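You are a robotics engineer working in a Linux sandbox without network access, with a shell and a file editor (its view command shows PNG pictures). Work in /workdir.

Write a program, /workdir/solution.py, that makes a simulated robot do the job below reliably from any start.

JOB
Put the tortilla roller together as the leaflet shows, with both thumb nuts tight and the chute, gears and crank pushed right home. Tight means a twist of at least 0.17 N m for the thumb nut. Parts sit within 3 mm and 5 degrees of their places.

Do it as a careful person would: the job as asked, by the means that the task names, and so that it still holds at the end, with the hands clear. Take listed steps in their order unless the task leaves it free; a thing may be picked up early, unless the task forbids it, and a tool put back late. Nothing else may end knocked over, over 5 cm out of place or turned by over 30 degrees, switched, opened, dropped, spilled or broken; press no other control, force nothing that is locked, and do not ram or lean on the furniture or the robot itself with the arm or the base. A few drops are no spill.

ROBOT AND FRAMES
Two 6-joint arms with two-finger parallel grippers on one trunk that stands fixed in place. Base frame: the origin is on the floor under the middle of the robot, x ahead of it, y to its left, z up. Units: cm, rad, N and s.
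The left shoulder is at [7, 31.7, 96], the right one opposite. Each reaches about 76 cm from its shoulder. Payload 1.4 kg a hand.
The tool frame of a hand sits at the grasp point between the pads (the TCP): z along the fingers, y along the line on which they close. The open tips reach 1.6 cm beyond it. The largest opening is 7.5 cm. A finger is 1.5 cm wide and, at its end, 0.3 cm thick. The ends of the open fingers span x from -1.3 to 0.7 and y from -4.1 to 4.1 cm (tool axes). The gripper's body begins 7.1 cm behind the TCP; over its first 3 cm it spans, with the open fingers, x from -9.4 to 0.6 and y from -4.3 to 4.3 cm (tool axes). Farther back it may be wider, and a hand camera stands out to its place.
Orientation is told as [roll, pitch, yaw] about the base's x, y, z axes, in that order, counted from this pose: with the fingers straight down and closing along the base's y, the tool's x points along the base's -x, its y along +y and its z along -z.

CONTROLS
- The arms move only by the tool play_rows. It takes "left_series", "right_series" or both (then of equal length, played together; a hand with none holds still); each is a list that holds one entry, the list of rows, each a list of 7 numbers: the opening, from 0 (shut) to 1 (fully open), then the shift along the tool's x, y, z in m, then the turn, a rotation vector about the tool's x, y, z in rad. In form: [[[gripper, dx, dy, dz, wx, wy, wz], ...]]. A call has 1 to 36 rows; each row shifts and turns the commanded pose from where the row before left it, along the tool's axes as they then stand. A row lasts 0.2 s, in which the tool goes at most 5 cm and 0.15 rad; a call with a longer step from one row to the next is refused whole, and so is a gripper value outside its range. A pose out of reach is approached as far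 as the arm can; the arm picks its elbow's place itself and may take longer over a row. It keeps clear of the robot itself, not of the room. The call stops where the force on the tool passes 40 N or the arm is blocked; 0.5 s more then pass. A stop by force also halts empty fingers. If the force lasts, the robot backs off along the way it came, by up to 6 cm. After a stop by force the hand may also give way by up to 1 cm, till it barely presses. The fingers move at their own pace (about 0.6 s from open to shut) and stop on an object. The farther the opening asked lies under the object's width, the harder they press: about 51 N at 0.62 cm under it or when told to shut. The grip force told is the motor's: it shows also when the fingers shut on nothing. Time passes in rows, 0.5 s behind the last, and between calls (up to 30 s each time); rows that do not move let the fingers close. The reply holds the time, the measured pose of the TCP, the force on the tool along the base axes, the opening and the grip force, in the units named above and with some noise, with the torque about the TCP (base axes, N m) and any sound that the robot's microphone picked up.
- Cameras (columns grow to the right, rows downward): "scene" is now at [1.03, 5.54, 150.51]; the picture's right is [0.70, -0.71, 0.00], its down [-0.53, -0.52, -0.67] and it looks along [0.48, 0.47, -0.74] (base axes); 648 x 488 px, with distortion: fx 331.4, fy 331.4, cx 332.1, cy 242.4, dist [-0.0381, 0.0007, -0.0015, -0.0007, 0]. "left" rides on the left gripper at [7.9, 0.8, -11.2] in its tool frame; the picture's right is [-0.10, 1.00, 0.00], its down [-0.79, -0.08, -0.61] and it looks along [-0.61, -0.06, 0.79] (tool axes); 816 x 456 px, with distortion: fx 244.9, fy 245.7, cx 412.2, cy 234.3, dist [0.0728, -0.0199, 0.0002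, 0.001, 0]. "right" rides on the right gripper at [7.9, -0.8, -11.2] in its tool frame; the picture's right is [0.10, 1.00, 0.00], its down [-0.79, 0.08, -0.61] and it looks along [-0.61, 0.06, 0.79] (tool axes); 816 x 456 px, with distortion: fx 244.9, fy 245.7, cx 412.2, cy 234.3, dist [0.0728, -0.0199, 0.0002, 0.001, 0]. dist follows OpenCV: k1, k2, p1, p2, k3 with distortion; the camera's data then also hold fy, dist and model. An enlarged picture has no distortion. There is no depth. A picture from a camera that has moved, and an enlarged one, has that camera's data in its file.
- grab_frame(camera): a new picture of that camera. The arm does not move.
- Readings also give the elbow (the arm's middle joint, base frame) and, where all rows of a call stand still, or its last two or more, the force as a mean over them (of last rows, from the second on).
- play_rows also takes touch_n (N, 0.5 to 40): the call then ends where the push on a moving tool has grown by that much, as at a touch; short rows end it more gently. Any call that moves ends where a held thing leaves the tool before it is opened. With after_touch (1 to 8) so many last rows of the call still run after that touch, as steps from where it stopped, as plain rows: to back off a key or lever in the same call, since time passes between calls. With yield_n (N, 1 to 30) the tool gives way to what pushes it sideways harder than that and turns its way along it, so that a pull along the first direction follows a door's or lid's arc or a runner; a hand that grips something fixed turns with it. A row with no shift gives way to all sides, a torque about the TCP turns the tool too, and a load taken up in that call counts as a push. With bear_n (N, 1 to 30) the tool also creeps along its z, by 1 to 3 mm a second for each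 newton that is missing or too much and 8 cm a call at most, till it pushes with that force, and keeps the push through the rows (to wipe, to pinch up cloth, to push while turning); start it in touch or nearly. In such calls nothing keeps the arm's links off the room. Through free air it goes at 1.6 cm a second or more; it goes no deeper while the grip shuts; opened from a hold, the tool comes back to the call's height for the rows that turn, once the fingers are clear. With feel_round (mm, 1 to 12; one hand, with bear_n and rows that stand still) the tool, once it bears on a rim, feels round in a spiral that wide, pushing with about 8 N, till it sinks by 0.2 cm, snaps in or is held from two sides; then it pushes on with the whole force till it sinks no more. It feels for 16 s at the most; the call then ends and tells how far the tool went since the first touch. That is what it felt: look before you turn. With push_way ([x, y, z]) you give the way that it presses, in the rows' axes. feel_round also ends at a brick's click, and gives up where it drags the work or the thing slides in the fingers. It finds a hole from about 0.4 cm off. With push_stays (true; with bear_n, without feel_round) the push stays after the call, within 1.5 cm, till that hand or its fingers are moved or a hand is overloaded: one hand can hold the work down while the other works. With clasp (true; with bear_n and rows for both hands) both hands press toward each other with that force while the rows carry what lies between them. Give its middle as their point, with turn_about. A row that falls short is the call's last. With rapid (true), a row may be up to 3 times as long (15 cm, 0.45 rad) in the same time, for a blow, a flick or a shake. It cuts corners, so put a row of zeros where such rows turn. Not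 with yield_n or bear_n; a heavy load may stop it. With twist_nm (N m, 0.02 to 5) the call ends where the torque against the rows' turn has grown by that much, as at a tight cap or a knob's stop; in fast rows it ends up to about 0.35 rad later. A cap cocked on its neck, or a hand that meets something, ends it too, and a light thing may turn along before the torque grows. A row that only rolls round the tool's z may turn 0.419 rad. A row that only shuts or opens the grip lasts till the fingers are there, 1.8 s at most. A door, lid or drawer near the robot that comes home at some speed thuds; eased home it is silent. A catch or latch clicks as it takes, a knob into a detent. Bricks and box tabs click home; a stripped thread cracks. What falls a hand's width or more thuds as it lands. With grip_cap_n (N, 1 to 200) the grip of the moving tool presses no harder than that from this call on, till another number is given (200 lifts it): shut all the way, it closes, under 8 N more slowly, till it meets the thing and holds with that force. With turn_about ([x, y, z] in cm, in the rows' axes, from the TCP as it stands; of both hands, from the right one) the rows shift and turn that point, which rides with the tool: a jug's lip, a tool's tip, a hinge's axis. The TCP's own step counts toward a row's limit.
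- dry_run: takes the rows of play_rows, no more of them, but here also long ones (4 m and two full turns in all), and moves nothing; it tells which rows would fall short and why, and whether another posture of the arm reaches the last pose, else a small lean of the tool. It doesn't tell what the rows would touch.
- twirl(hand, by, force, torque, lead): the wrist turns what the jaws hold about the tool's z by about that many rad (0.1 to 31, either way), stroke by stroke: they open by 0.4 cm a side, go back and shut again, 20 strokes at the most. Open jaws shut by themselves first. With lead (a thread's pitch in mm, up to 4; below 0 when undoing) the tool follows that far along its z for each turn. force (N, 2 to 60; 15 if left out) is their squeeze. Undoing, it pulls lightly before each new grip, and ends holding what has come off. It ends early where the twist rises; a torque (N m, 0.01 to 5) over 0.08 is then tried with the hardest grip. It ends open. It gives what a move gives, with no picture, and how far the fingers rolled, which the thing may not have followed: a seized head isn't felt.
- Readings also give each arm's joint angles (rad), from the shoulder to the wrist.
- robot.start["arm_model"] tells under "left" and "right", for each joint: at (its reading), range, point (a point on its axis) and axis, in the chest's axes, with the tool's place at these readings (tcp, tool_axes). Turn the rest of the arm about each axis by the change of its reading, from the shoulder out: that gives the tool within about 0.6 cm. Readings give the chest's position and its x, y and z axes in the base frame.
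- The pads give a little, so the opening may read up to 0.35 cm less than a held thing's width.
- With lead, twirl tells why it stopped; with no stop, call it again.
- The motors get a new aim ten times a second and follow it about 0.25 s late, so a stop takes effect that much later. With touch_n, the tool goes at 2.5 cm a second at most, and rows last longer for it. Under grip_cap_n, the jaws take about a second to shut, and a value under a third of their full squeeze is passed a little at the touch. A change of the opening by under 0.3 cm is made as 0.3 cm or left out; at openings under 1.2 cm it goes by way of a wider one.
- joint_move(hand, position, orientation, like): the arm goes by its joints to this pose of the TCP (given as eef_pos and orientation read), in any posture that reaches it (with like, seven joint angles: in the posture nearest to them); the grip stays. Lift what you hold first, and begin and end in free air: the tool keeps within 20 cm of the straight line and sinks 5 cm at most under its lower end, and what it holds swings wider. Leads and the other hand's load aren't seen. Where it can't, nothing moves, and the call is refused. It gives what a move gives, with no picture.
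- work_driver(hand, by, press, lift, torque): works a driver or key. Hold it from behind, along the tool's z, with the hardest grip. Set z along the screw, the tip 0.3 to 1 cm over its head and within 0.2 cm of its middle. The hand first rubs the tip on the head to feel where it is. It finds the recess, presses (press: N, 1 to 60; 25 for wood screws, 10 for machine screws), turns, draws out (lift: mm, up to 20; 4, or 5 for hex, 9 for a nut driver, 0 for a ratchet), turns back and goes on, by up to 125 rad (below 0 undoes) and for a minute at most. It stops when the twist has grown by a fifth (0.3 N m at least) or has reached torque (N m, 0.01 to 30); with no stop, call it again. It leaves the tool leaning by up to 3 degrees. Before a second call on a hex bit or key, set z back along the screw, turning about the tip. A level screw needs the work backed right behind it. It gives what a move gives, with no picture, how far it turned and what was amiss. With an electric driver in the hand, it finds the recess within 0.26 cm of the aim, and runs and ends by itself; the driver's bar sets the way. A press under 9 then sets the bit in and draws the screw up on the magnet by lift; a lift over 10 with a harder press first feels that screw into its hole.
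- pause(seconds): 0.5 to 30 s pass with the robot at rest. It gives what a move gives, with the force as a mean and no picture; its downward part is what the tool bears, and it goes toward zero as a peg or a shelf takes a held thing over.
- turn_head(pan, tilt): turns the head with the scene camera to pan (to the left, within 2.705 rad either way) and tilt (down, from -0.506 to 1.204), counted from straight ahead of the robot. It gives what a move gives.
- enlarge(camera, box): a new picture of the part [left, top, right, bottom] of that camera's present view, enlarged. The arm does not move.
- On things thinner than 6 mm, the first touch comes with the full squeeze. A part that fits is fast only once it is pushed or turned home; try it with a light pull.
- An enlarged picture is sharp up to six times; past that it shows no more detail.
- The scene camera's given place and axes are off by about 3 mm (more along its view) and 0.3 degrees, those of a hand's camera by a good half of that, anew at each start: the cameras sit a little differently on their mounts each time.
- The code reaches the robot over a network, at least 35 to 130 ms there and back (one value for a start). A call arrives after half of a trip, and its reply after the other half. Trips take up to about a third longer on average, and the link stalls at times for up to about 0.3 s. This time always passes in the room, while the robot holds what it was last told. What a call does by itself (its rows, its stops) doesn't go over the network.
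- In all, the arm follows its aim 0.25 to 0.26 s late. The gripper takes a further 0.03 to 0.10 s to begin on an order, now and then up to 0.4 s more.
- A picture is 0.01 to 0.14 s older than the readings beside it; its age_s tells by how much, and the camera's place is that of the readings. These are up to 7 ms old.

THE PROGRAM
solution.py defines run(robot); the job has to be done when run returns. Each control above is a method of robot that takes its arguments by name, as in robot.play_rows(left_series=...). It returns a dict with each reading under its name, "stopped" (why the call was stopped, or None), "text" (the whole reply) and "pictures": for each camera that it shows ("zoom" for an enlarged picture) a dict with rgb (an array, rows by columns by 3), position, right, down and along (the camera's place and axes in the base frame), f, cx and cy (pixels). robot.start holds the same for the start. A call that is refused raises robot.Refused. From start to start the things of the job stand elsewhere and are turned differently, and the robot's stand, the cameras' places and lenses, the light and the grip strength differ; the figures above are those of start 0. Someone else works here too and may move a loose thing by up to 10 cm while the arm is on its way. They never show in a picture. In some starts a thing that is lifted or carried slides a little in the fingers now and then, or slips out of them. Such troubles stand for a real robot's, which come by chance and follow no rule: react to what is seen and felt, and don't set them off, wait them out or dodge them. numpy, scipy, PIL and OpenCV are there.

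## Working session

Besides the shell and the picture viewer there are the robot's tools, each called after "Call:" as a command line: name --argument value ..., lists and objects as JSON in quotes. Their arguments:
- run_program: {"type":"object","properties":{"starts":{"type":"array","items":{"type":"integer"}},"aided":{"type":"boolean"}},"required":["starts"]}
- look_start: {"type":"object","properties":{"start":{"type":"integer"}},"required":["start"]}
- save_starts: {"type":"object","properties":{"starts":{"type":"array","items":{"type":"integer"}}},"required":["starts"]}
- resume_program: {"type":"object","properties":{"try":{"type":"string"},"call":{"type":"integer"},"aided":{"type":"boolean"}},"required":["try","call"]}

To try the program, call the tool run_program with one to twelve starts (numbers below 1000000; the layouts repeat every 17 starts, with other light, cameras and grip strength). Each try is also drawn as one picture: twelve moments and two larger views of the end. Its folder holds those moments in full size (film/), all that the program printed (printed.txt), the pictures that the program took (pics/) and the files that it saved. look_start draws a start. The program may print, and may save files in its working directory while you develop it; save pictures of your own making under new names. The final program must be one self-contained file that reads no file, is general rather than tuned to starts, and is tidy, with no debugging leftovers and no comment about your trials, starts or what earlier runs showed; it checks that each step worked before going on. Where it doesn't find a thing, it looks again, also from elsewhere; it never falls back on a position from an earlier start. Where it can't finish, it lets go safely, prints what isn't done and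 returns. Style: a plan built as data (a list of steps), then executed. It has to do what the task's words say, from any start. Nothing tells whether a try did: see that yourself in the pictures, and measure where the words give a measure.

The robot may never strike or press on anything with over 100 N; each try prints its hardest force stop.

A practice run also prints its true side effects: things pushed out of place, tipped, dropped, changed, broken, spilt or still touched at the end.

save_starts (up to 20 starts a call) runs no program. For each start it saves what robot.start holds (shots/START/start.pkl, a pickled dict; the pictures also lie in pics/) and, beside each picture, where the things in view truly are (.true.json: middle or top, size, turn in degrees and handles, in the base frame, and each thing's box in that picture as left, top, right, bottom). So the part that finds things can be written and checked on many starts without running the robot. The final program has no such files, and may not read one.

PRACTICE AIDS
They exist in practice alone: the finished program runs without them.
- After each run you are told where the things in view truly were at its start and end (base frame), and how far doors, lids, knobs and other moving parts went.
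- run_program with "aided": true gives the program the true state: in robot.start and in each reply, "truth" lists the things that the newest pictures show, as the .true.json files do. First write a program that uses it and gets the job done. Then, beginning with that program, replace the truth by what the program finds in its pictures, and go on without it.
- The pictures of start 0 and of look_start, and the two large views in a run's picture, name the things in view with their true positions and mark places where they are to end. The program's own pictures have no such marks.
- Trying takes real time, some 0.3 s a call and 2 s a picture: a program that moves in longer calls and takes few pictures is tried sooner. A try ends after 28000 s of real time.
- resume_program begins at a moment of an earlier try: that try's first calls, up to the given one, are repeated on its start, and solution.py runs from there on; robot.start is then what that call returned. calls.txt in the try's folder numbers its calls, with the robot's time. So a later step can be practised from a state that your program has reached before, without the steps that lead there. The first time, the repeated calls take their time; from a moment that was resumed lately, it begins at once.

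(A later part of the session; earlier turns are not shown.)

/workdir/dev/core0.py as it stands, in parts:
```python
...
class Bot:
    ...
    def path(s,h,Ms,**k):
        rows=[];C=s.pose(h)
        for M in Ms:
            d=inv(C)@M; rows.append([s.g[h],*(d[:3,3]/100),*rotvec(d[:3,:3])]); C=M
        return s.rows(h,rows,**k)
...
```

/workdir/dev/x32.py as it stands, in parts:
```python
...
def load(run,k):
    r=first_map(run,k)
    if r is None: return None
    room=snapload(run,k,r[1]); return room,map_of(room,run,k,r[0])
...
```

```bash
cd /workdir && ls shots/0 shots/0/pics start0/pics; python -c "
import json
d=json.load(open('shots/1/pics/000_scene.true.json')) if __import__('os').path.exists('shots/1/pics/000_scene.true.json') else None
print(json.dumps(d)[:2500])"; for k in 42 43 44 45 47 48 50 53 68; do echo $k $(grep 'gauge.*square' runs/055_start$k/log.txt | awk '{print $2,$4}'); done
```

```text
shots/0:
pics
start.pkl

shots/0/pics:
000_left.json
000_left.png
000_left.true.json
000_right.json
000_right.png
000_right.true.json
000_scene.json
000_scene.png
000_scene.true.json

start0/pics:
000_left.json
000_left.png
000_right.json
000_right.png
000_scene.json
000_scene.png
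{"time_s": 0.0, "things": [{"name": "tortilla chute", "centre": [59.4, -10.7, 76.9], "size": [13.4, 14.5, 5.8], "yaw": -92.0, "tilt": 0, "foot_top_z": [74.0, 79.8], "box": [362, 187, 376, 235]}, {"name": "plain roller", "centre": [64.6, 35.9, 76.8], "size": [20.6, 4.0, 4.0], "yaw": -87.0, "tilt": 6, "foot_top_z": [74.6, 79.0], "box": [204, 183, 231, 197]}, {"name": "forming roller", "centre": [57.4, 35.1, 76.8], "size": [21.6, 4.0, 4.0], "yaw": -87.0, "tilt": 6, "foot_top_z": [74.6, 79.0], "box": [198, 201, 227, 215]}, {"name": "bearing bar", "centre": [69.0, 6.9, 75.0], "size": [1.8, 8.0, 2.0], "yaw": -161.0, "tilt": 0, "foot_top_z": [74.0, 76.0], "box": [317, 182, 343, 194]}, {"name": "bearing bar", "centre": [36.7, 12.9, 75.0], "size": [1.8, 8.0, 2.0], "yaw": -118.0, "tilt": 0, "foot_top_z": [74.0, 76.0], "box": [286, 264, 309, 292]}, {"name": "roller gear", "centre": [47.0, 42.5, 76.8], "size": [1.6, 4.0, 4.0], "yaw": -55.0, "tilt": 0, "foot_top_z": [74.8, 78.8], "box": [192, 227, 206, 244]}, {"name": "roller gear", "centre": [36.5, 26.2, 76.0], "size": [1.6, 4.0, 4.0], "yaw": -37.0, "tilt": 0, "foot_top_z": [74.0, 78.0], "box": [239, 266, 255, 282]}, {"name": "roller crank", "centre": [38.6, -25.3, 75.1], "size": [6.6, 2.2, 8.8], "yaw": -92.0, "tilt": 90, "foot_top_z": [74.0, 76.2], "box": [428, 265, 454, 297]}, {"name": "dough hopper", "centre": [54.3, -29.0, 77.9], "size": [12.8, 12.8, 7.8], "yaw": -119.0, "tilt": 0, "foot_top_z": [74.0, 81.8], "box": [425, 201, 480, 261]}, {"name": "thumb nut", "centre": [37.8, 6.0, 74.8], "size": [2.3, 2.3, 1.6], "yaw": -88.0, "tilt": 0, "foot_top_z": [74.0, 75.6], "box": [320, 271, 329, 282]}, {"name": "thumb nut", "centre": [41.1, -8.3, 74.8], "size": [2.3, 2.3, 1.6], "yaw": 109.0, "tilt": 0, "foot_top_z": [74.0, 75.6], "box":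 [373, 264, 382, 274]}, {"name": "drying board", "centre": [57.2, 35.3, 74.7], "size": [23.0, 20.4, 1.4], "yaw": -87.0, "tilt": 0, "foot_top_z": [74.0, 75.4], "box": [189, 191, 269, 243]}]}
42 rear 0.16 rear 0.07 front 0.08 front 0.07 right 0.20 right 0.03
43 rear 0.03 rear 0.03 front 0.05 front 0.01 right 0.16 right -0.02
44 rear 0.14 rear 0.09 front 0.08 front 0.06 right 0.23 right -0.06
45 rear -0.01 rear -0.06 front 0.00 front -0.03 right 0.13 right 0.00
47 rear 0.03 rear 0.01 front -0.00 front -0.02 right 0.05 right 0.05
48 rear 0.01 rear -0.01 front 0.01 front -0.03 right 0.13 right 0.02
50 rear 0.08 rear 0.07 front 0.05 front 0.06 right 0.24 right -0.02
53 rear -0.02 rear -0.07 front 0.02 front -0.06 right 0.26 right 0.01
68 rear 0.00 rear 0.00 front 0.15 front -0.00 right 0.07 right -0.03
```

```bash
cd /workdir; wc -l src/*.py; cat src/i_hands.py
```

```text
    82 src/a_geometry.py
   174 src/b_shape.py
   216 src/c_models.py
   238 src/d_vision.py
   298 src/e_arm.py
   145 src/f_room.py
   247 src/g_plan.py
   385 src/i_hands.py
   290 src/j_find.py
   444 src/k_steps.py
    97 src/z_main.py
  2616 total


# ---------------------------------------------------------------- handling parts

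FRAME_BOX = corners((-9, -8, 3), (9, 8, 14))
FIT_FLOOR = np.diag(np.array([0.012] * 3 + [0.0006] * 3) ** 2)
SIGHTING_STARTS = [(None, 0), (6, 0), *((20, start) for start in np.random.default_rng(0).normal(size=(6, 6)) * 0.8)]
# Where to offer a part, time after time: along the line in which its place is least sure, across that, and how twisted.
OFFERS = [(0, 0, 0), (0.16, 0, 0), (-0.16, 0, 0), (0.08, 0.14, 0.08), (0.08, -0.14, -0.08), (0.3, 0, 0), (0, 0, -0.08), (0, 0, 0.08),
          (-0.08, 0.14, 0), (-0.08, -0.14, 0), (0.24, 0.14, 0), (0.24, -0.14, 0), (-0.3, 0, 0)]


def travel(room, arm, end, pace=3.5):
    """Takes the arm round everything to these joint angles, with the part that it holds."""
    carry = room.carry if room.carry and room.carry.arm is arm else None
    load = carry and moved(carry.held, carry.part.kind.skin)
    way = route(arm, arm.angles, end, max(arm.opening, arm.asked), room.obstacles(arm, [carry and carry.part]), load)
    if way is None:
        raise Trouble(f'the {arm.name} arm finds no free way')
    stopped = arm.follow(way, pace)
    if stopped:
        raise Trouble(f'the {arm.name} arm was stopped: {stopped}')


def park(room, but=None):
    for arm in room.arms:
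        if arm is not but and norm(arm.angles - arm.home) > 0.1:
            travel(room, arm, arm.home)


def go_to(room, arm, tool):
    park(room, arm)
    travel(room, arm, angles_for(arm.side, tool))


def sight(room, arm, points=None, without=(), more=()):
    """Looks at the frame, and so learns where the hand truly is. Returns the view, or None if the frame isn't made out."""
    view = arm.look(moved(room.frame, FRAME_BOX) if points is None else points)
    view.blocked_by += room.sights(without) + list(more)
    pivot, fits = moved(room.frame, (0, 0, 8)), []
    doubt = 1.5 * arm.doubt(pivot)
    for reach, start in SIGHTING_STARTS:
        fits.append(Fit(FRAME, room.frame, [view], doubt, reach, pivot, 1200, start))
        fit = max(fits, key=lambda fit: fit.match + fit.weakest - 0.008 * fit.state @ fit.state)
        if len(fits) > 1 and (fit.weakest > 0.5 or fit.count < 120):
            break
    if fit.match < 0.5 or fit.count < 120 or (fit.weakest < 0.42 and norm(fit.state) > 2.5):
        return None
    arm.learn(room.frame @ inverse(fit.pose) @ arm.pose, fit.spread + FIT_FLOOR, pivot)
    view.pose, view.blocked_by = arm.pose @ arm.mount, [(hand_shape(arm.opening), arm.pose)]
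    return view


def close_up(room, arm, points, without):
    view = arm.look(points)
    view.blocked_by += room.sights([room.board, *without]) + [(FRAME, room.frame)]
    return view


def tools_at(point, azimuths, leans, rolls, contact):
    """Tool poses that put the contact (tool axes) on the point, leaning from straight down toward each azimuth."""
    turns = np.array([(azimuth, -lean, roll) for azimuth in azimuths for lean in leans for roll in rolls])
    tools = np.tile(np.eye(4), (len(turns), 1, 1))
    tools[:, :3, :3] = Rotation.from_euler('ZYZ', turns).as_matrix() @ DOWNWARD
    tools[:, :3, 3] = point - tools[:, :3, :3] @ contact
    return tools


def effort(arm, angles):
    return np.linalg.norm((angles - arm.angles) * JOINT_LEVERS, axis=1) / 60 + 0.1 / arm.slack(angles)


def balance_colours(room, camera):
    """Frees the head's or a hand's pictures of their colour cast, by the look of the table."""
    spots, camera.gains = moved(room.frame, TABLE_SPOTS[TABLE_SPOTS[:, 1] < 10]), 1
    camera.gains = camera.look(spots).gains_for(spots, TABLE_COLOUR)


def calibrate(room, arm):
    """Shows the frame to the hand's camera in a few unlike postures; tells whether it was made out in enough of them."""
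    arm.check_mount()
    tried, seen = [], 0
    for _ in range(8):
        options = viewpoints(room, arm, moved(room.frame, (0, 0, 7)), (28, 34) if seen else (32, 40), 4 if seen else 6)[0]
        if not len(options) or seen == 4:
            break
        price = effort(arm, options)
        for angles in tried:
            price += 4 * np.exp(-np.linalg.norm((options - angles) * [2, 2, 2, 1.5, 1.5, 0.8], axis=1))
        travel(room, arm, options[np.argmin(price)])
        if not seen:
            balance_colours(room, arm)
        tried.append(arm.angles)
        seen += sight(room, arm) is not None
    return seen >= 3


def calibrate_arms(room):
    for arm in room.arms:
        park(room, arm)
        if arm not in room.hands and calibrate(room, arm):
            room.hands.append(arm)
    if not room.hands:
        raise Trouble('neither hand makes out the frame')


def look_from(room, target, price_of, distances=(18, 22), arms=None):
    """Takes a hand's camera to where it sees the target freely, from a direction with a low price. Returns the arm."""
    obstacles, offers = room.obstacles(None), []
    for arm in arms or room.hands:
        angles, eyes = viewpoints(room, arm, target, distances, 2.5)
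        if len(angles):
            ways = (eyes - target) / np.linalg.norm(eyes - target, axis=1, keepdims=True)
            gaps = obstacles.distance(target + ways[:, None] * np.arange(3, 16.0)[:, None], 1.0).min(1)
            prices = effort(arm, angles) + price_of(ways) + 5 * (1 - np.maximum(gaps, 0))
            offers.append((prices.min(), arm, angles[prices.argmin()]))
    if not offers:
        raise Trouble('no hand can look there')
    _, arm, angles = min(offers, key=lambda offer: offer[0])
    park(room, arm)
    arm.asked = WIDEST
    travel(room, arm, angles)
    return arm


def best_of(fits):
    return max(fits, key=lambda fit: fit.match)


def phases(kind):
    """The turns from which to fit a part with teeth or ridges."""
    pitch = {GEAR: TOOTH, NUT: RIDGE}.get(kind)
    return [turn(kind.axle, share * pitch) for share in (0, -1 / 3, 1 / 3)] if pitch else [np.eye(4)]


def fit_lying(kind, pose, view, shifts, yaw, most=700, tilt=0.005):
    """Fits a part that lies on something. A gear is fitted by its patch of colour first, then by its teeth."""
    def doubt(shifts, yaw):
        free = leeway(pose, shifts, (tilt, tilt, yaw))
        return free if kind.axle is None else np.column_stack([free, np.append(np.zeros(3), pose[:3, :3] @ kind.axle * 0.05)])

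    if kind is GEAR and shifts[0] > 0.2:
        patches = view.stencil('gold', 0.7 * view.focal[0] / moved(inverse(view.pose), pose[:3, 3])[2])
        pose = Fit(GEAR_BLANK, pose, [patches], leeway(pose, shifts, (tilt, tilt, yaw)), most=280).pose
        shifts, yaw = np.minimum(shifts, 0.15), min(yaw, 0.05)
    return best_of(Fit(kind.shape, pose @ phase, [view], doubt(shifts, yaw), most=most) for phase in phases(kind))


def end_match(kind, pose, view):
    """How well the two tips of a roller show where they would be with it lying this way round."""
    lengthwise, scores = unit(np.subtract(*view.project(moved(pose, (X, -X))))), []
    for spin in np.arange(12) * np.pi / 24:
        outline = Outline(kind.shape, pose @ turn(X, spin), view, 2500)
        x = outline.points[:, 0]
        tips = ((x < kind.shape.low[0] + 0.15) | (x > kind.shape.high[0] - 0.15)) & (np.abs(outline.across @ lengthwise) > 0.6)
        scores.append(outline.support()[tips].sum() / (tips.sum() + 3) if tips.any() else 0)
    return np.mean(np.sort(scores)[-4:])


def right_way_round(kind, pose, view, trust=1.0):
    """The roller's pose, turned end for end if its tips speak against it; the more it is trusted, the plainer they must."""
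    other = turn(Z, np.pi, pose[:3, 3]) @ pose
    return other if end_match(kind, other, view) > (1 + 2 * trust) * end_match(kind, pose, view) + 0.15 * trust else pose


def refit(room, arm, part, shifts=(0.5, 0.5, 0.35), yaw=0.06):
    """Looks at a lying part from the hand and corrects its pose. Returns the view."""
    kind, view = part.kind, close_up(room, arm, part.corners(1.0 + shifts[0]), [part])
    fit = fit_lying(kind, part.pose, view, shifts, yaw)
    if fit.match < 0.65 or fit.weakest < 0.45:
        around = (fit_lying(kind, shift(*M[:3, 0]) @ part.pose, view, (0.5, 0.5, 0.2), 0.08) for M in spins(Z, 6))
        wider = best_of([fit_lying(kind, part.pose, view, (1.2, 1.2, 0.3), 0.15), *around])
        fit = wider if wider.match > fit.match + 0.05 else fit
    if fit.match < (0.7 if shifts[0] > 0.2 else 0.5) and kind in room.toppled and not part.perched:
        spot = shift(*part.centre[:2], room.ground(part.centre))
        other = best_of(fit_lying(kind, spot @ pose, view, (0.8, 0.8, 0.15), 0.1, 280) for pose in lying(kind, kind.rests))
        fit = other if other.match > max(0.6, fit.match + 0.07) else fit
    if fit.match < 0.6:
        leaning = best_of(fit_lying(kind, turn(M[:3, 0], 0.17, part.centre) @ part.pose, view, (0.6, 0.6, 0.3), 0.08, tilt=0.06) for M in spins(Z, 8))
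        fit = leaning if leaning.match > max(0.55, fit.match + 0.12) else fit
    if fit.match < 0.5 or fit.weakest < 0.3 or fit.count < 60:
        part.perched, part.lost = False, True
        room.toppled.add(kind)
        room.missed_at[kind].append(part.centre)
        raise Trouble(f'the {kind.name} is not where it was')
    part.pose = fit.pose
    return view


class Carry:
    """A part in a hand; `held` is its pose in the tool's axes."""

    def __init__(self, room, part, hold):
        self.room, self.part, self.arm, self.width = room, part, hold.arm, hold.width
        self.held, self.match = inverse(hold.grip), 0.7

    @property
    def pose(self):
        return self.arm.pose @ self.held

    def tool_for(self, pose):
        return pose @ inverse(self.held)

    def gripping(self):
        return max(self.width - 0.6, 0.1) < self.arm.opening < self.width + 0.5

    def block(self, view):
        view.blocked_by = view.blocked_by[:1] + self.room.sights([self.part, self.room.board]) + [(FRAME, self.room.frame)]
        return view

    def made_out(self):
        """Looks closely at how the part lies in the hand, and tells whether it is found there, or else is out of sight."""
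        kind, tool, best = self.part.kind, self.arm.pose, None
        self.part.pose = self.pose
        view = self.block(self.arm.look(self.part.corners(1.0)))
        pinched, swings = moved(tool, (0, 0, 1)), [(3, k * 0.15) for k in range(-7, 8) if k and kind is CRANK]
        for scale, swing in ((1, 0), (3, 0), (8, 0), *swings):
            doubt = leeway(tool, np.array([0.15, 0.04, 0.15]) * scale, np.array([0.015, 0.04, 0.015]) * scale, tool)
            fit = Fit(kind.shape, turn(self.pose[:3, 0], swing, pinched) @ self.pose, [view], doubt, pivot=pinched)
            if best is None or fit.match + fit.weakest > best.match + best.weakest + 0.08:
                best = fit
            if best.match > self.match - 0.07 and best.weakest > 0.45:
                break
            if best.count < 40:
                return True
        if best.match < 0.45 or best.weakest < 0.25:
            return False
        self.held, self.part.pose, self.match = inverse(tool) @ best.pose, best.pose, best.match
        return True

    def inspect(self):
        if not (self.gripping() and self.made_out()):
            raise Trouble(f'the {self.part.kind.name} has slipped')

    def has_slid(self, view):
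        """Whether a wider view shows the part elsewhere in the hand than it was."""
        tool = self.arm.pose
        doubt = np.hstack([leeway(tool, (0.1, 0.1, 0.01), 0, view.pose)[:, :3], leeway(tool, 0, (0.01, 0.03, 0.01), tool)[:, 3:]])
        fit = Fit(self.part.kind.shape, self.pose, [self.block(view)], doubt)
        change = doubt @ fit.state
        return fit.match < self.match - 0.1 or norm(change[:3]) > 0.06 or norm(change[3:]) * self.part.kind.size > 0.15

    def bring(self, pose):
        travel(self.room, self.arm, angles_for(self.arm.side, self.tool_for(pose)), 2.5)

    def watch(self):
        """Looks at the part with the scene camera, and so learns where the hand is."""
        view = self.room.scene(self.part.corners(1.0), [self.part])
        view.blocked_by.append((FRAME, self.room.frame))
        pivot = self.part.centre
        fit = Fit(self.part.kind.shape, self.pose, [view], 2 * self.arm.doubt(pivot), pivot=pivot)
        if fit.match < 0.55 or fit.count < 120:
            return False
        self.arm.learn(self.tool_for(fit.pose), fit.spread + 9 * FIT_FLOOR, pivot)
        return True

    def measure(self):
        """Finds the part's pose from what the cameras see of it and of the frame."""
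        self.part.pose = self.pose
        points = np.vstack([self.part.corners(0.5), moved(self.room.frame, FRAME_BOX)])
        view = sight(self.room, self.arm, points, [self.part], [(self.part.kind.shape, self.pose)])
        if view is None or not self.gripping() or self.has_slid(view):
            self.inspect()
        known = (self.part.kind.size > 12 and self.watch()) or view is not None
        self.part.pose = self.pose
        return known

    def align(self, pose, within):
        """Brings the part exactly to a pose that it is near, unless it has turned far in the hand. Tells whether it did."""
        for _ in range(3):
            known = self.measure()
            miss = gap(self.pose, pose)
            if norm(miss[3:]) > 0.2:
                return False
            if known and norm(miss[:3]) < within and norm(miss[3:]) * max(self.part.kind.size, 6) < 3 * within:
                break
            self.arm.glide(self.tool_for(pose))
        return True

    def offer(self, near, inside, unsure=None):
        """Offers the part to its opening, each time a little elsewhere, till it has gone in. Tells whether it has."""
        way = unit((inside - near)[:3, 3])
        sideways = unit(np.cross(way, (self.arm.pose @ self.arm.mount - self.pose)[:3, 3] if unsure is None else unsure))
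        across = np.array([np.cross(sideways, way), sideways])
        for *offset, twist in OFFERS:
            aside = nudge(np.append(offset @ across, way * twist * (self.part.kind in (GEAR, CRANK))), near[:3, 3])
            self.arm.play([self.tool_for(shift(*-way * back) @ aside @ near) for back in (0.5, 0.5, 0.25, 0.05)])
            self.measure()
            self.arm.play([self.tool_for(aside @ between(near, inside, share)) for share in (0, 0.05, 0.15, 0.3, 0.5, 0.75, 1)])
            self.measure()
            miss = gap(inside, self.pose)
            if miss[:3] @ way > -0.33 and norm(across @ miss[:3]) < 0.5 and norm(across @ miss[3:]) < 0.12:
                return True
            self.arm.glide(shift(*-way * (0.4 + norm((inside - near)[:3, 3]))) @ self.arm.pose)
        return False

    def lead(self, pose, touch=10):
        """Takes the part slowly to the pose, unless it meets something."""
        self.arm.glide(self.tool_for(pose), 0.4, touch_n=touch)

    def short_of(self, pose, way):
        return float((pose[:3, 3] - self.pose[:3, 3]) @ way)

    def let_go(self):
        self.part.pose, self.room.carry = self.pose, None
        self.arm.grip(self.width + LET_GO)
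        self.arm.glide(self.arm.pose @ shift(z=-3), 0.6)

    def abandon(self):
        """Lets go without knowing how the part comes to rest."""
        self.let_go()
        self.part.lost = True
        self.room.toppled.add(self.part.kind)


def hover(room, planner):
    """Takes a hand over the lying part and makes sure of its place. Returns the hold to take."""
    part = planner.part
    for tries in range(4):
        hold, believed = part.pose is not None and planner.hold(room.hands), part.pose
        if not hold:
            break
        arm, tool = hold.arm, believed @ hold.same @ hold.grip @ shift(*HOVER * hold.side)
        wide = min(hold.width + 3, WIDEST)
        arm.asked = wide if clearance(arm, angles_for(arm.side, tool), wide, room.obstacles(None)) > 0.7 else hold.width + REACH_IN
        go_to(room, arm, tool)
        if norm(part.centre - room.frame[:3, 3]) < 22:
            sight(room, arm)
        view = refit(room, arm, part)
        if not tries and room.ground(part.centre) > TABLE and norm(gap(believed, part.pose)[:2]) > 1.6:
            survey(room)
            continue
        if part.kind in ROLLERS:
            part.pose = right_way_round(part.kind, part.pose, view)
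        hold = planner.hold([arm], arm.pose)
        if hold is not None and norm(gap(tool, part.pose @ hold.same @ hold.grip @ shift(*HOVER * hold.side)) * [1, 1, 1, 5, 5, 5]) < 2.5:
            return hold
    raise Trouble(f'no hand can take the {part.kind.name}')


def pinch(room, part, hold):
    """Goes down from where the hand hovers, and shuts it on the part."""
    arm, grip = hold.arm, hold.same @ hold.grip
    arm.asked = hold.width + REACH_IN
    arm.glide(part.pose @ grip @ shift(*2 * hold.side))
    refit(room, arm, part, (0.15, 0.15, 0.15), 0.02)
    tool = part.pose @ grip
    room.poor_holds.append(tool)
    touched = arm.play([tool @ shift(*far * hold.side) for far in (1.8, 1.6, 1.2, 0.7, 0.25, 0)], touch_n=20)
    if arm.home_in(tool, 0.12, 1) or touched and norm(gap(arm.pose, tool)[:3]) > 0.3:
        arm.glide(tool @ shift(*HOVER * hold.side))
        raise Trouble(f'the hand met something on its way to the {part.kind.name}')
    arm.grip(0)
    room.carry = Carry(room, part, hold)


def lift(carry):
    """Lifts the part a little, and puts it back if it doesn't lie in the hand as it should."""
    arm, part, start = carry.arm, carry.part, carry.arm.pose
    arm.glide(shift(z=3.5 if part.perched else 1.5) @ start, 0.5)
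    if not (carry.gripping() and carry.made_out()):
        arm.glide(start, 0.5, touch_n=15)
        carry.abandon()
        raise Trouble(f'the {part.kind.name} is not held well')
    part.perched = False
    carry.room.missed_at[part.kind].clear()
    carry.room.poor_holds.pop()


def drag(carry, poses):
    """Draws the part through these poses and leaves it there."""
    tools = [carry.tool_for(pose) for pose in poses]
    carry.arm.play([step for a, b in zip([carry.arm.pose, *tools], tools) for step in carry.arm.line(a, b, 0.7)])
    carry.abandon()


def put_down(carry, entry):
    """Sets the part on the table. Tells whether it is sure to lie as planned."""
    pose, planned = entry.poses[-1], carry.tool_for(entry.poses[-1])
    carry.bring(entry.poses[0])
    sure = carry.made_out() and np.allclose(entry.rest, pose) and norm(gap(planned, carry.tool_for(pose))[3:]) < 0.12
    carry.arm.glide(carry.tool_for(pose) if sure else planned, 0.4, touch_n=12)
    carry.let_go() if sure else carry.abandon()
    carry.part.pose = entry.rest
    return sure
```

```bash
cd /workdir; cat src/z_main.py; cat mk.sh; cat dev/full.py
```

```text
# ---------------------------------------------------------------- the plan
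# A slot gives a part's place in the machine's axes, the way out of it, how far out the part may sit once it is
# let go, the ways in, how to seat the part, and the roller whose square end it goes on.

Slot = collections.namedtuple('Slot', 'name kind place out loose entries seat shaft', defaults=[None])
Step = collections.namedtuple('Step', 'title action slot', defaults=[None])

BASE = Slot('base', CHUTE, (0, -1.1, BASE_TOP), -Y, 6.6, chute_entries, seat_chute)
REAR = Slot('rear', PLAIN, (0, AXLE_Y, AXLE_HEIGHT), Z, 0.4, roller_entries, seat_roller)
FRONT = Slot('front', FORMING, (0, -AXLE_Y, AXLE_HEIGHT), Z, 0.4, roller_entries, seat_roller)
LEFT_WALL = Slot('left wall', BAR, (-STUD_X, 0, 10.2), Z, 0.4, bar_entries, seat_firmly)
RIGHT_WALL = Slot('right wall', BAR, (STUD_X, 0, 10.2), Z, 0.4, bar_entries, seat_firmly)
LEFT_STUD = Slot('left stud', NUT, (-STUD_X, 0, 12.2), Z, 1.1, nut_entries, seat_nut)
RIGHT_STUD = Slot('right stud', NUT, (STUD_X, 0, 12.2), Z, 1.1, nut_entries, seat_nut)
REAR_SQUARE = Slot('rear square', GEAR, (-9.45, AXLE_Y, AXLE_HEIGHT), -X, 1.7, gear_entries, seat_firmly, REAR)
FRONT_SQUARE = Slot('front square', GEAR, (-9.45, -AXLE_Y, AXLE_HEIGHT), -X, 1.7, gear_entries, seat_firmly, FRONT)
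RIGHT_SQUARE = Slot('right square', CRANK, (8.62, -AXLE_Y, AXLE_HEIGHT), X, 1.9, crank_entries, seat_firmly, FRONT)
RODS = Slot('rods', HOPPER, (0, 0, 9.2), Z, 0.3, hopper_entries, seat_firmly)

PLAN = [
    Step('find the frame', locate_frame),
    Step('find the parts', survey),
    Step('learn where the hands truly are', calibrate_arms),
    Step('find what the head could not see', search_from_hands),
    Step('clear the way for the chute', clear_the_way),
    Step('set the chute on the base', put_in, BASE),
    Step('push the chute home', push_home, BASE),
    Step('lay the plain roller in the rear slots', put_in, REAR),
    Step('lay the forming roller in the front slots', put_in, FRONT),
    Step('put a bearing bar on the left wall', put_in, LEFT_WALL),
    Step('put a bearing bar on the right wall', put_in, RIGHT_WALL),
    Step('start a thumb nut on the left stud', put_in, LEFT_STUD),
    Step('tighten the left thumb nut', tighten, LEFT_STUD),
    Step('start a thumb nut on the right stud', put_in, RIGHT_STUD),
    Step('tighten the right thumb nut', tighten, RIGHT_STUD),
    Step('put a gear on the plain roller', put_in, REAR_SQUARE),
    Step('push the rear gear home', push_home, REAR_SQUARE),
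    Step('put a gear on the forming roller', put_in, FRONT_SQUARE),
    Step('push the front gear home', push_home, FRONT_SQUARE),
    Step('put the crank on the forming roller', put_in, RIGHT_SQUARE),
    Step('push the crank home', push_home, RIGHT_SQUARE),
    Step('set the hopper on the rods', put_in, RODS),
]
MOST_SETBACKS = 4


def free_the_hands(room):
    """Sets down whatever is still held, and parks the arms."""
    carry = room.carry
    if carry is not None and carry.arm.opening > 0.1:
        put_down(carry, Planner(room, carry.part).entry(carry, rest_first=True))
    elif carry is not None:
        carry.abandon()
    park(room)


def is_done(room, step):
    return step.title in room.done and (step.slot is None or room.part_in(step.slot) is not None)


def attempt(room, step, after_setback):
    if after_setback and room.hands:
        free_the_hands(room)
        survey(room)
    if step.slot is None:
        step.action(room)
    else:
        room.done -= {other.title for other in PLAN[PLAN.index(step):] if other.slot is step.slot}
        step.action(room, step.slot)
    room.done.add(step.title)


def work(room, refused):
    setbacks, failed = collections.Counter(), False
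    while step := next((step for step in PLAN if not is_done(room, step)), None):
        try:
            attempt(room, step, failed)
            failed = False
        except (Trouble, refused, np.linalg.LinAlgError) as trouble:
            print(f'Setback at "{step.title}": {trouble}.')
            setbacks[step.title] += 1
            failed = True
            if setbacks[step.title] > MOST_SETBACKS:
                return


def run(robot):
    room = Room(Link(robot))
    work(room, robot.Refused)
    try:
        free_the_hands(room)
    except (Trouble, robot.Refused) as trouble:
        print(f'The hands are not clear: {trouble}.')
    undone = [step.title for step in PLAN if not is_done(room, step)]
    print('Not done: ' + '; '.join(undone) + '.' if undone else 'The tortilla roller is put together.')
#!/bin/bash
# make a stub solution.py that runs dev/$1.py
cat > /workdir/solution.py <<F
import sys
sys.dont_write_bytecode=True
sys.path.insert(0,'/workdir/dev')
from $1 import run
F
"""the whole plan with logs and snapshots"""
from run import *
import json
OPT=json.load(open('/workdir/dev/opt.json'))
_print=print
def P(*a): _print(*a,flush=True)
def snapshot(room,tag):
    link=room.link; robot=link.robot; link.robot=None; room.calls=CALLS[0]
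    pics=link.readings.pop('pictures',None)
    for o in (*room.arms,room.head):
        o.lens.slopes,o.lens.paints={}, {}
    View.__getstate__=_viewstate
    pickle.dump(room,open(f"snap_{link.readings['time']:.1f}.pkl",'wb')); link.robot=robot; del View.__getstate__
    P(f"== {tag} (call {CALLS[0]}, t={link.readings['time']:.0f}, real {time.time()-T0:.0f})")
def _red(self): return (_kind,(self.name,))
def _kind(name): return next(k for k in vars(lib).values() if isinstance(k,Kind) and k.name==name)
Kind.__reduce__=_red
def _viewstate(self):
    d=dict(self.__dict__); d.update(smooth=None,tones=None,rgb=None,slopes={},paints={},blocked_by=[]); return d
def wrap_fn(owner,name,after=None,before=None):
    f=getattr(owner,name)
    def g(*a,**k):
        if before: before(*a,**k)
        r=f(*a,**k)
        if after: after(r,*a,**k)
        return r
    setattr(owner,name,g)
ROOM=[None]
def patch(room):
    for p in room.parts: p.__dict__.setdefault('perched',False); p.__dict__.setdefault('lost',False)
    for k,v in dict(toppled=set(),missed_at=collections.defaultdict(list),poor_holds=[],wanted=collections.Counter(),unseen=np.zeros((0,3))).items(): room.__dict__.setdefault(k,v)
    for a in (*room.arms,room.head): a.__dict__.setdefault('gains',1)
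    for a in room.arms: a.__dict__.setdefault('eye',np.array([7.9,.8*a.side,-11.2]))
def R(M): return rel(ROOM[0],M)
wrap_fn(lib,'attempt',before=lambda room,step,failed: snapshot(room,step.title+(' AFTER SETBACK' if failed else '')))
wrap_fn(lib,'gauge',after=lambda r,room,slot: P(f' gauge {slot.name} {r:.2f}'))
wrap_fn(lib,'read_square',after=lambda r,*a: P(f' square {wrap(r,np.pi/2)/DEG:.1f}'))
wrap_fn(lib,'end_match',after=lambda r,*a: P(f'   ends {r:.2f}'))
wrap_fn(lib,'look_for',after=lambda r,room,view,kinds,l: cv2.imwrite(f'map{CALLS[0]}.jpg',draw(view.unbounded(),room.sights(),most=500)) if kinds[0] is NUT else 0)
wrap_fn(lib,'balance_colours',after=lambda r,room,c: P(' gains',c.gains))
wrap_fn(lib,'survey',after=lambda r,room: 0)
def _hold(h,pl,arms,near=None):
    if h is None: P(' hold NONE'); return
    T=inverse(pl.room.frame)@pl.part.pose@h.same@h.grip; P(f' hold {pl.kind.name} {h.arm.name} cost={h.cost:.1f} w={h.width:.1f} p={T[:3,3].round(1)} z={T[:3,2].round(2)} y={T[:3,1].round(2)}')
wrap_fn(Planner,'hold',after=_hold)
def _entry(e,pl,c,rest_first=False):
    if e is None: P(' entry NONE'); return
    T=inverse(pl.room.frame)@c.tool_for(e.poses[-1]); P(f' entry final={e.rest is None} cost={e.cost:.1f} p={T[:3,3].round(1)} z={T[:3,2].round(2)} y={T[:3,1].round(2)}')
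wrap_fn(Planner,'entry',after=_entry)
wrap_fn(Carry,'measure',after=lambda r,c: P(f'  at {R(c.pose)}',r))
wrap_fn(Carry,'lead',after=lambda r,c,*a: P(f'  led {R(c.pose)} f={c.arm.force}'))
wrap_fn(Carry,'let_go',before=lambda c: P(f'  let go {R(c.pose)}'))
wrap_fn(Arm,'grip',after=lambda r,a,o,**k: P(f'  grip {a.opening}') if o==0 else 0)
T0=time.time()
_c=Link.call
def capped(self,control,**a):
    if self.readings['time']>OPT.get('cap',1900): raise RuntimeError('time cap')
    return _c(self,control,**a)
Link.call=capped
def run(robot):
    VERB[0]=OPT.get('verb',0)
    if robot.start['time']>0.5:
        k=os.path.basename(os.getcwd()).split('_')[1]
        f=min(sorted(glob.glob(f"/workdir/runs/*_{k}/snap_*.pkl"))[::-1],key=lambda f:abs(float(f.split('_')[-1][:-4])-robot.start['time']))
        room=pickle.load(open(f,'rb')); P('time',robot.start['time'],f)
        room.link.robot=robot; room.link.readings.update(robot.start); CALLS[0]=room.calls; P('resumed from',f)
    else: room=Room(Link(robot))
    ROOM[0]=room
    patch(room)
    if 'clear the way for the chute' in room.done: room.done.add('find what the head could not see')
    if OPT.get('exec'): exec(OPT['exec'])
    if 'until' in OPT: del lib.PLAN[OPT['until']:]
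    lib.MOST_SETBACKS=OPT.get('setbacks',4)
    out=sys.stdout; sys.stdout=open('log.txt','w')
    try:
        exec(open('/workdir/dev/'+OPT['test']).read(),dict(globals(),room=room)) if OPT.get('test') else lib.work(room,robot.Refused)
        snapshot(room,'end'); free_the_hands(room)
        photo(room,moved(room.frame,FRAME_BOX*1.5),'end')
    except Exception: traceback.print_exc(file=sys.stdout)
    P({k:round(v) for k,v in SPENT.items()},'cpu',round(time.process_time()))
    pickle.dump(TIMES,open('times.pkl','wb'))
    sys.stdout.close(); sys.stdout=out
    L=open('log.txt').read().split('\n')
    print(*[l[:200] for l in L if l.startswith(('Setback','Traceback')) or 'rror' in l],*[l for l in L if l.startswith('==')][-1:],f'undone {sum(not is_done(room,s) for s in lib.PLAN)}',sep='\n')
```

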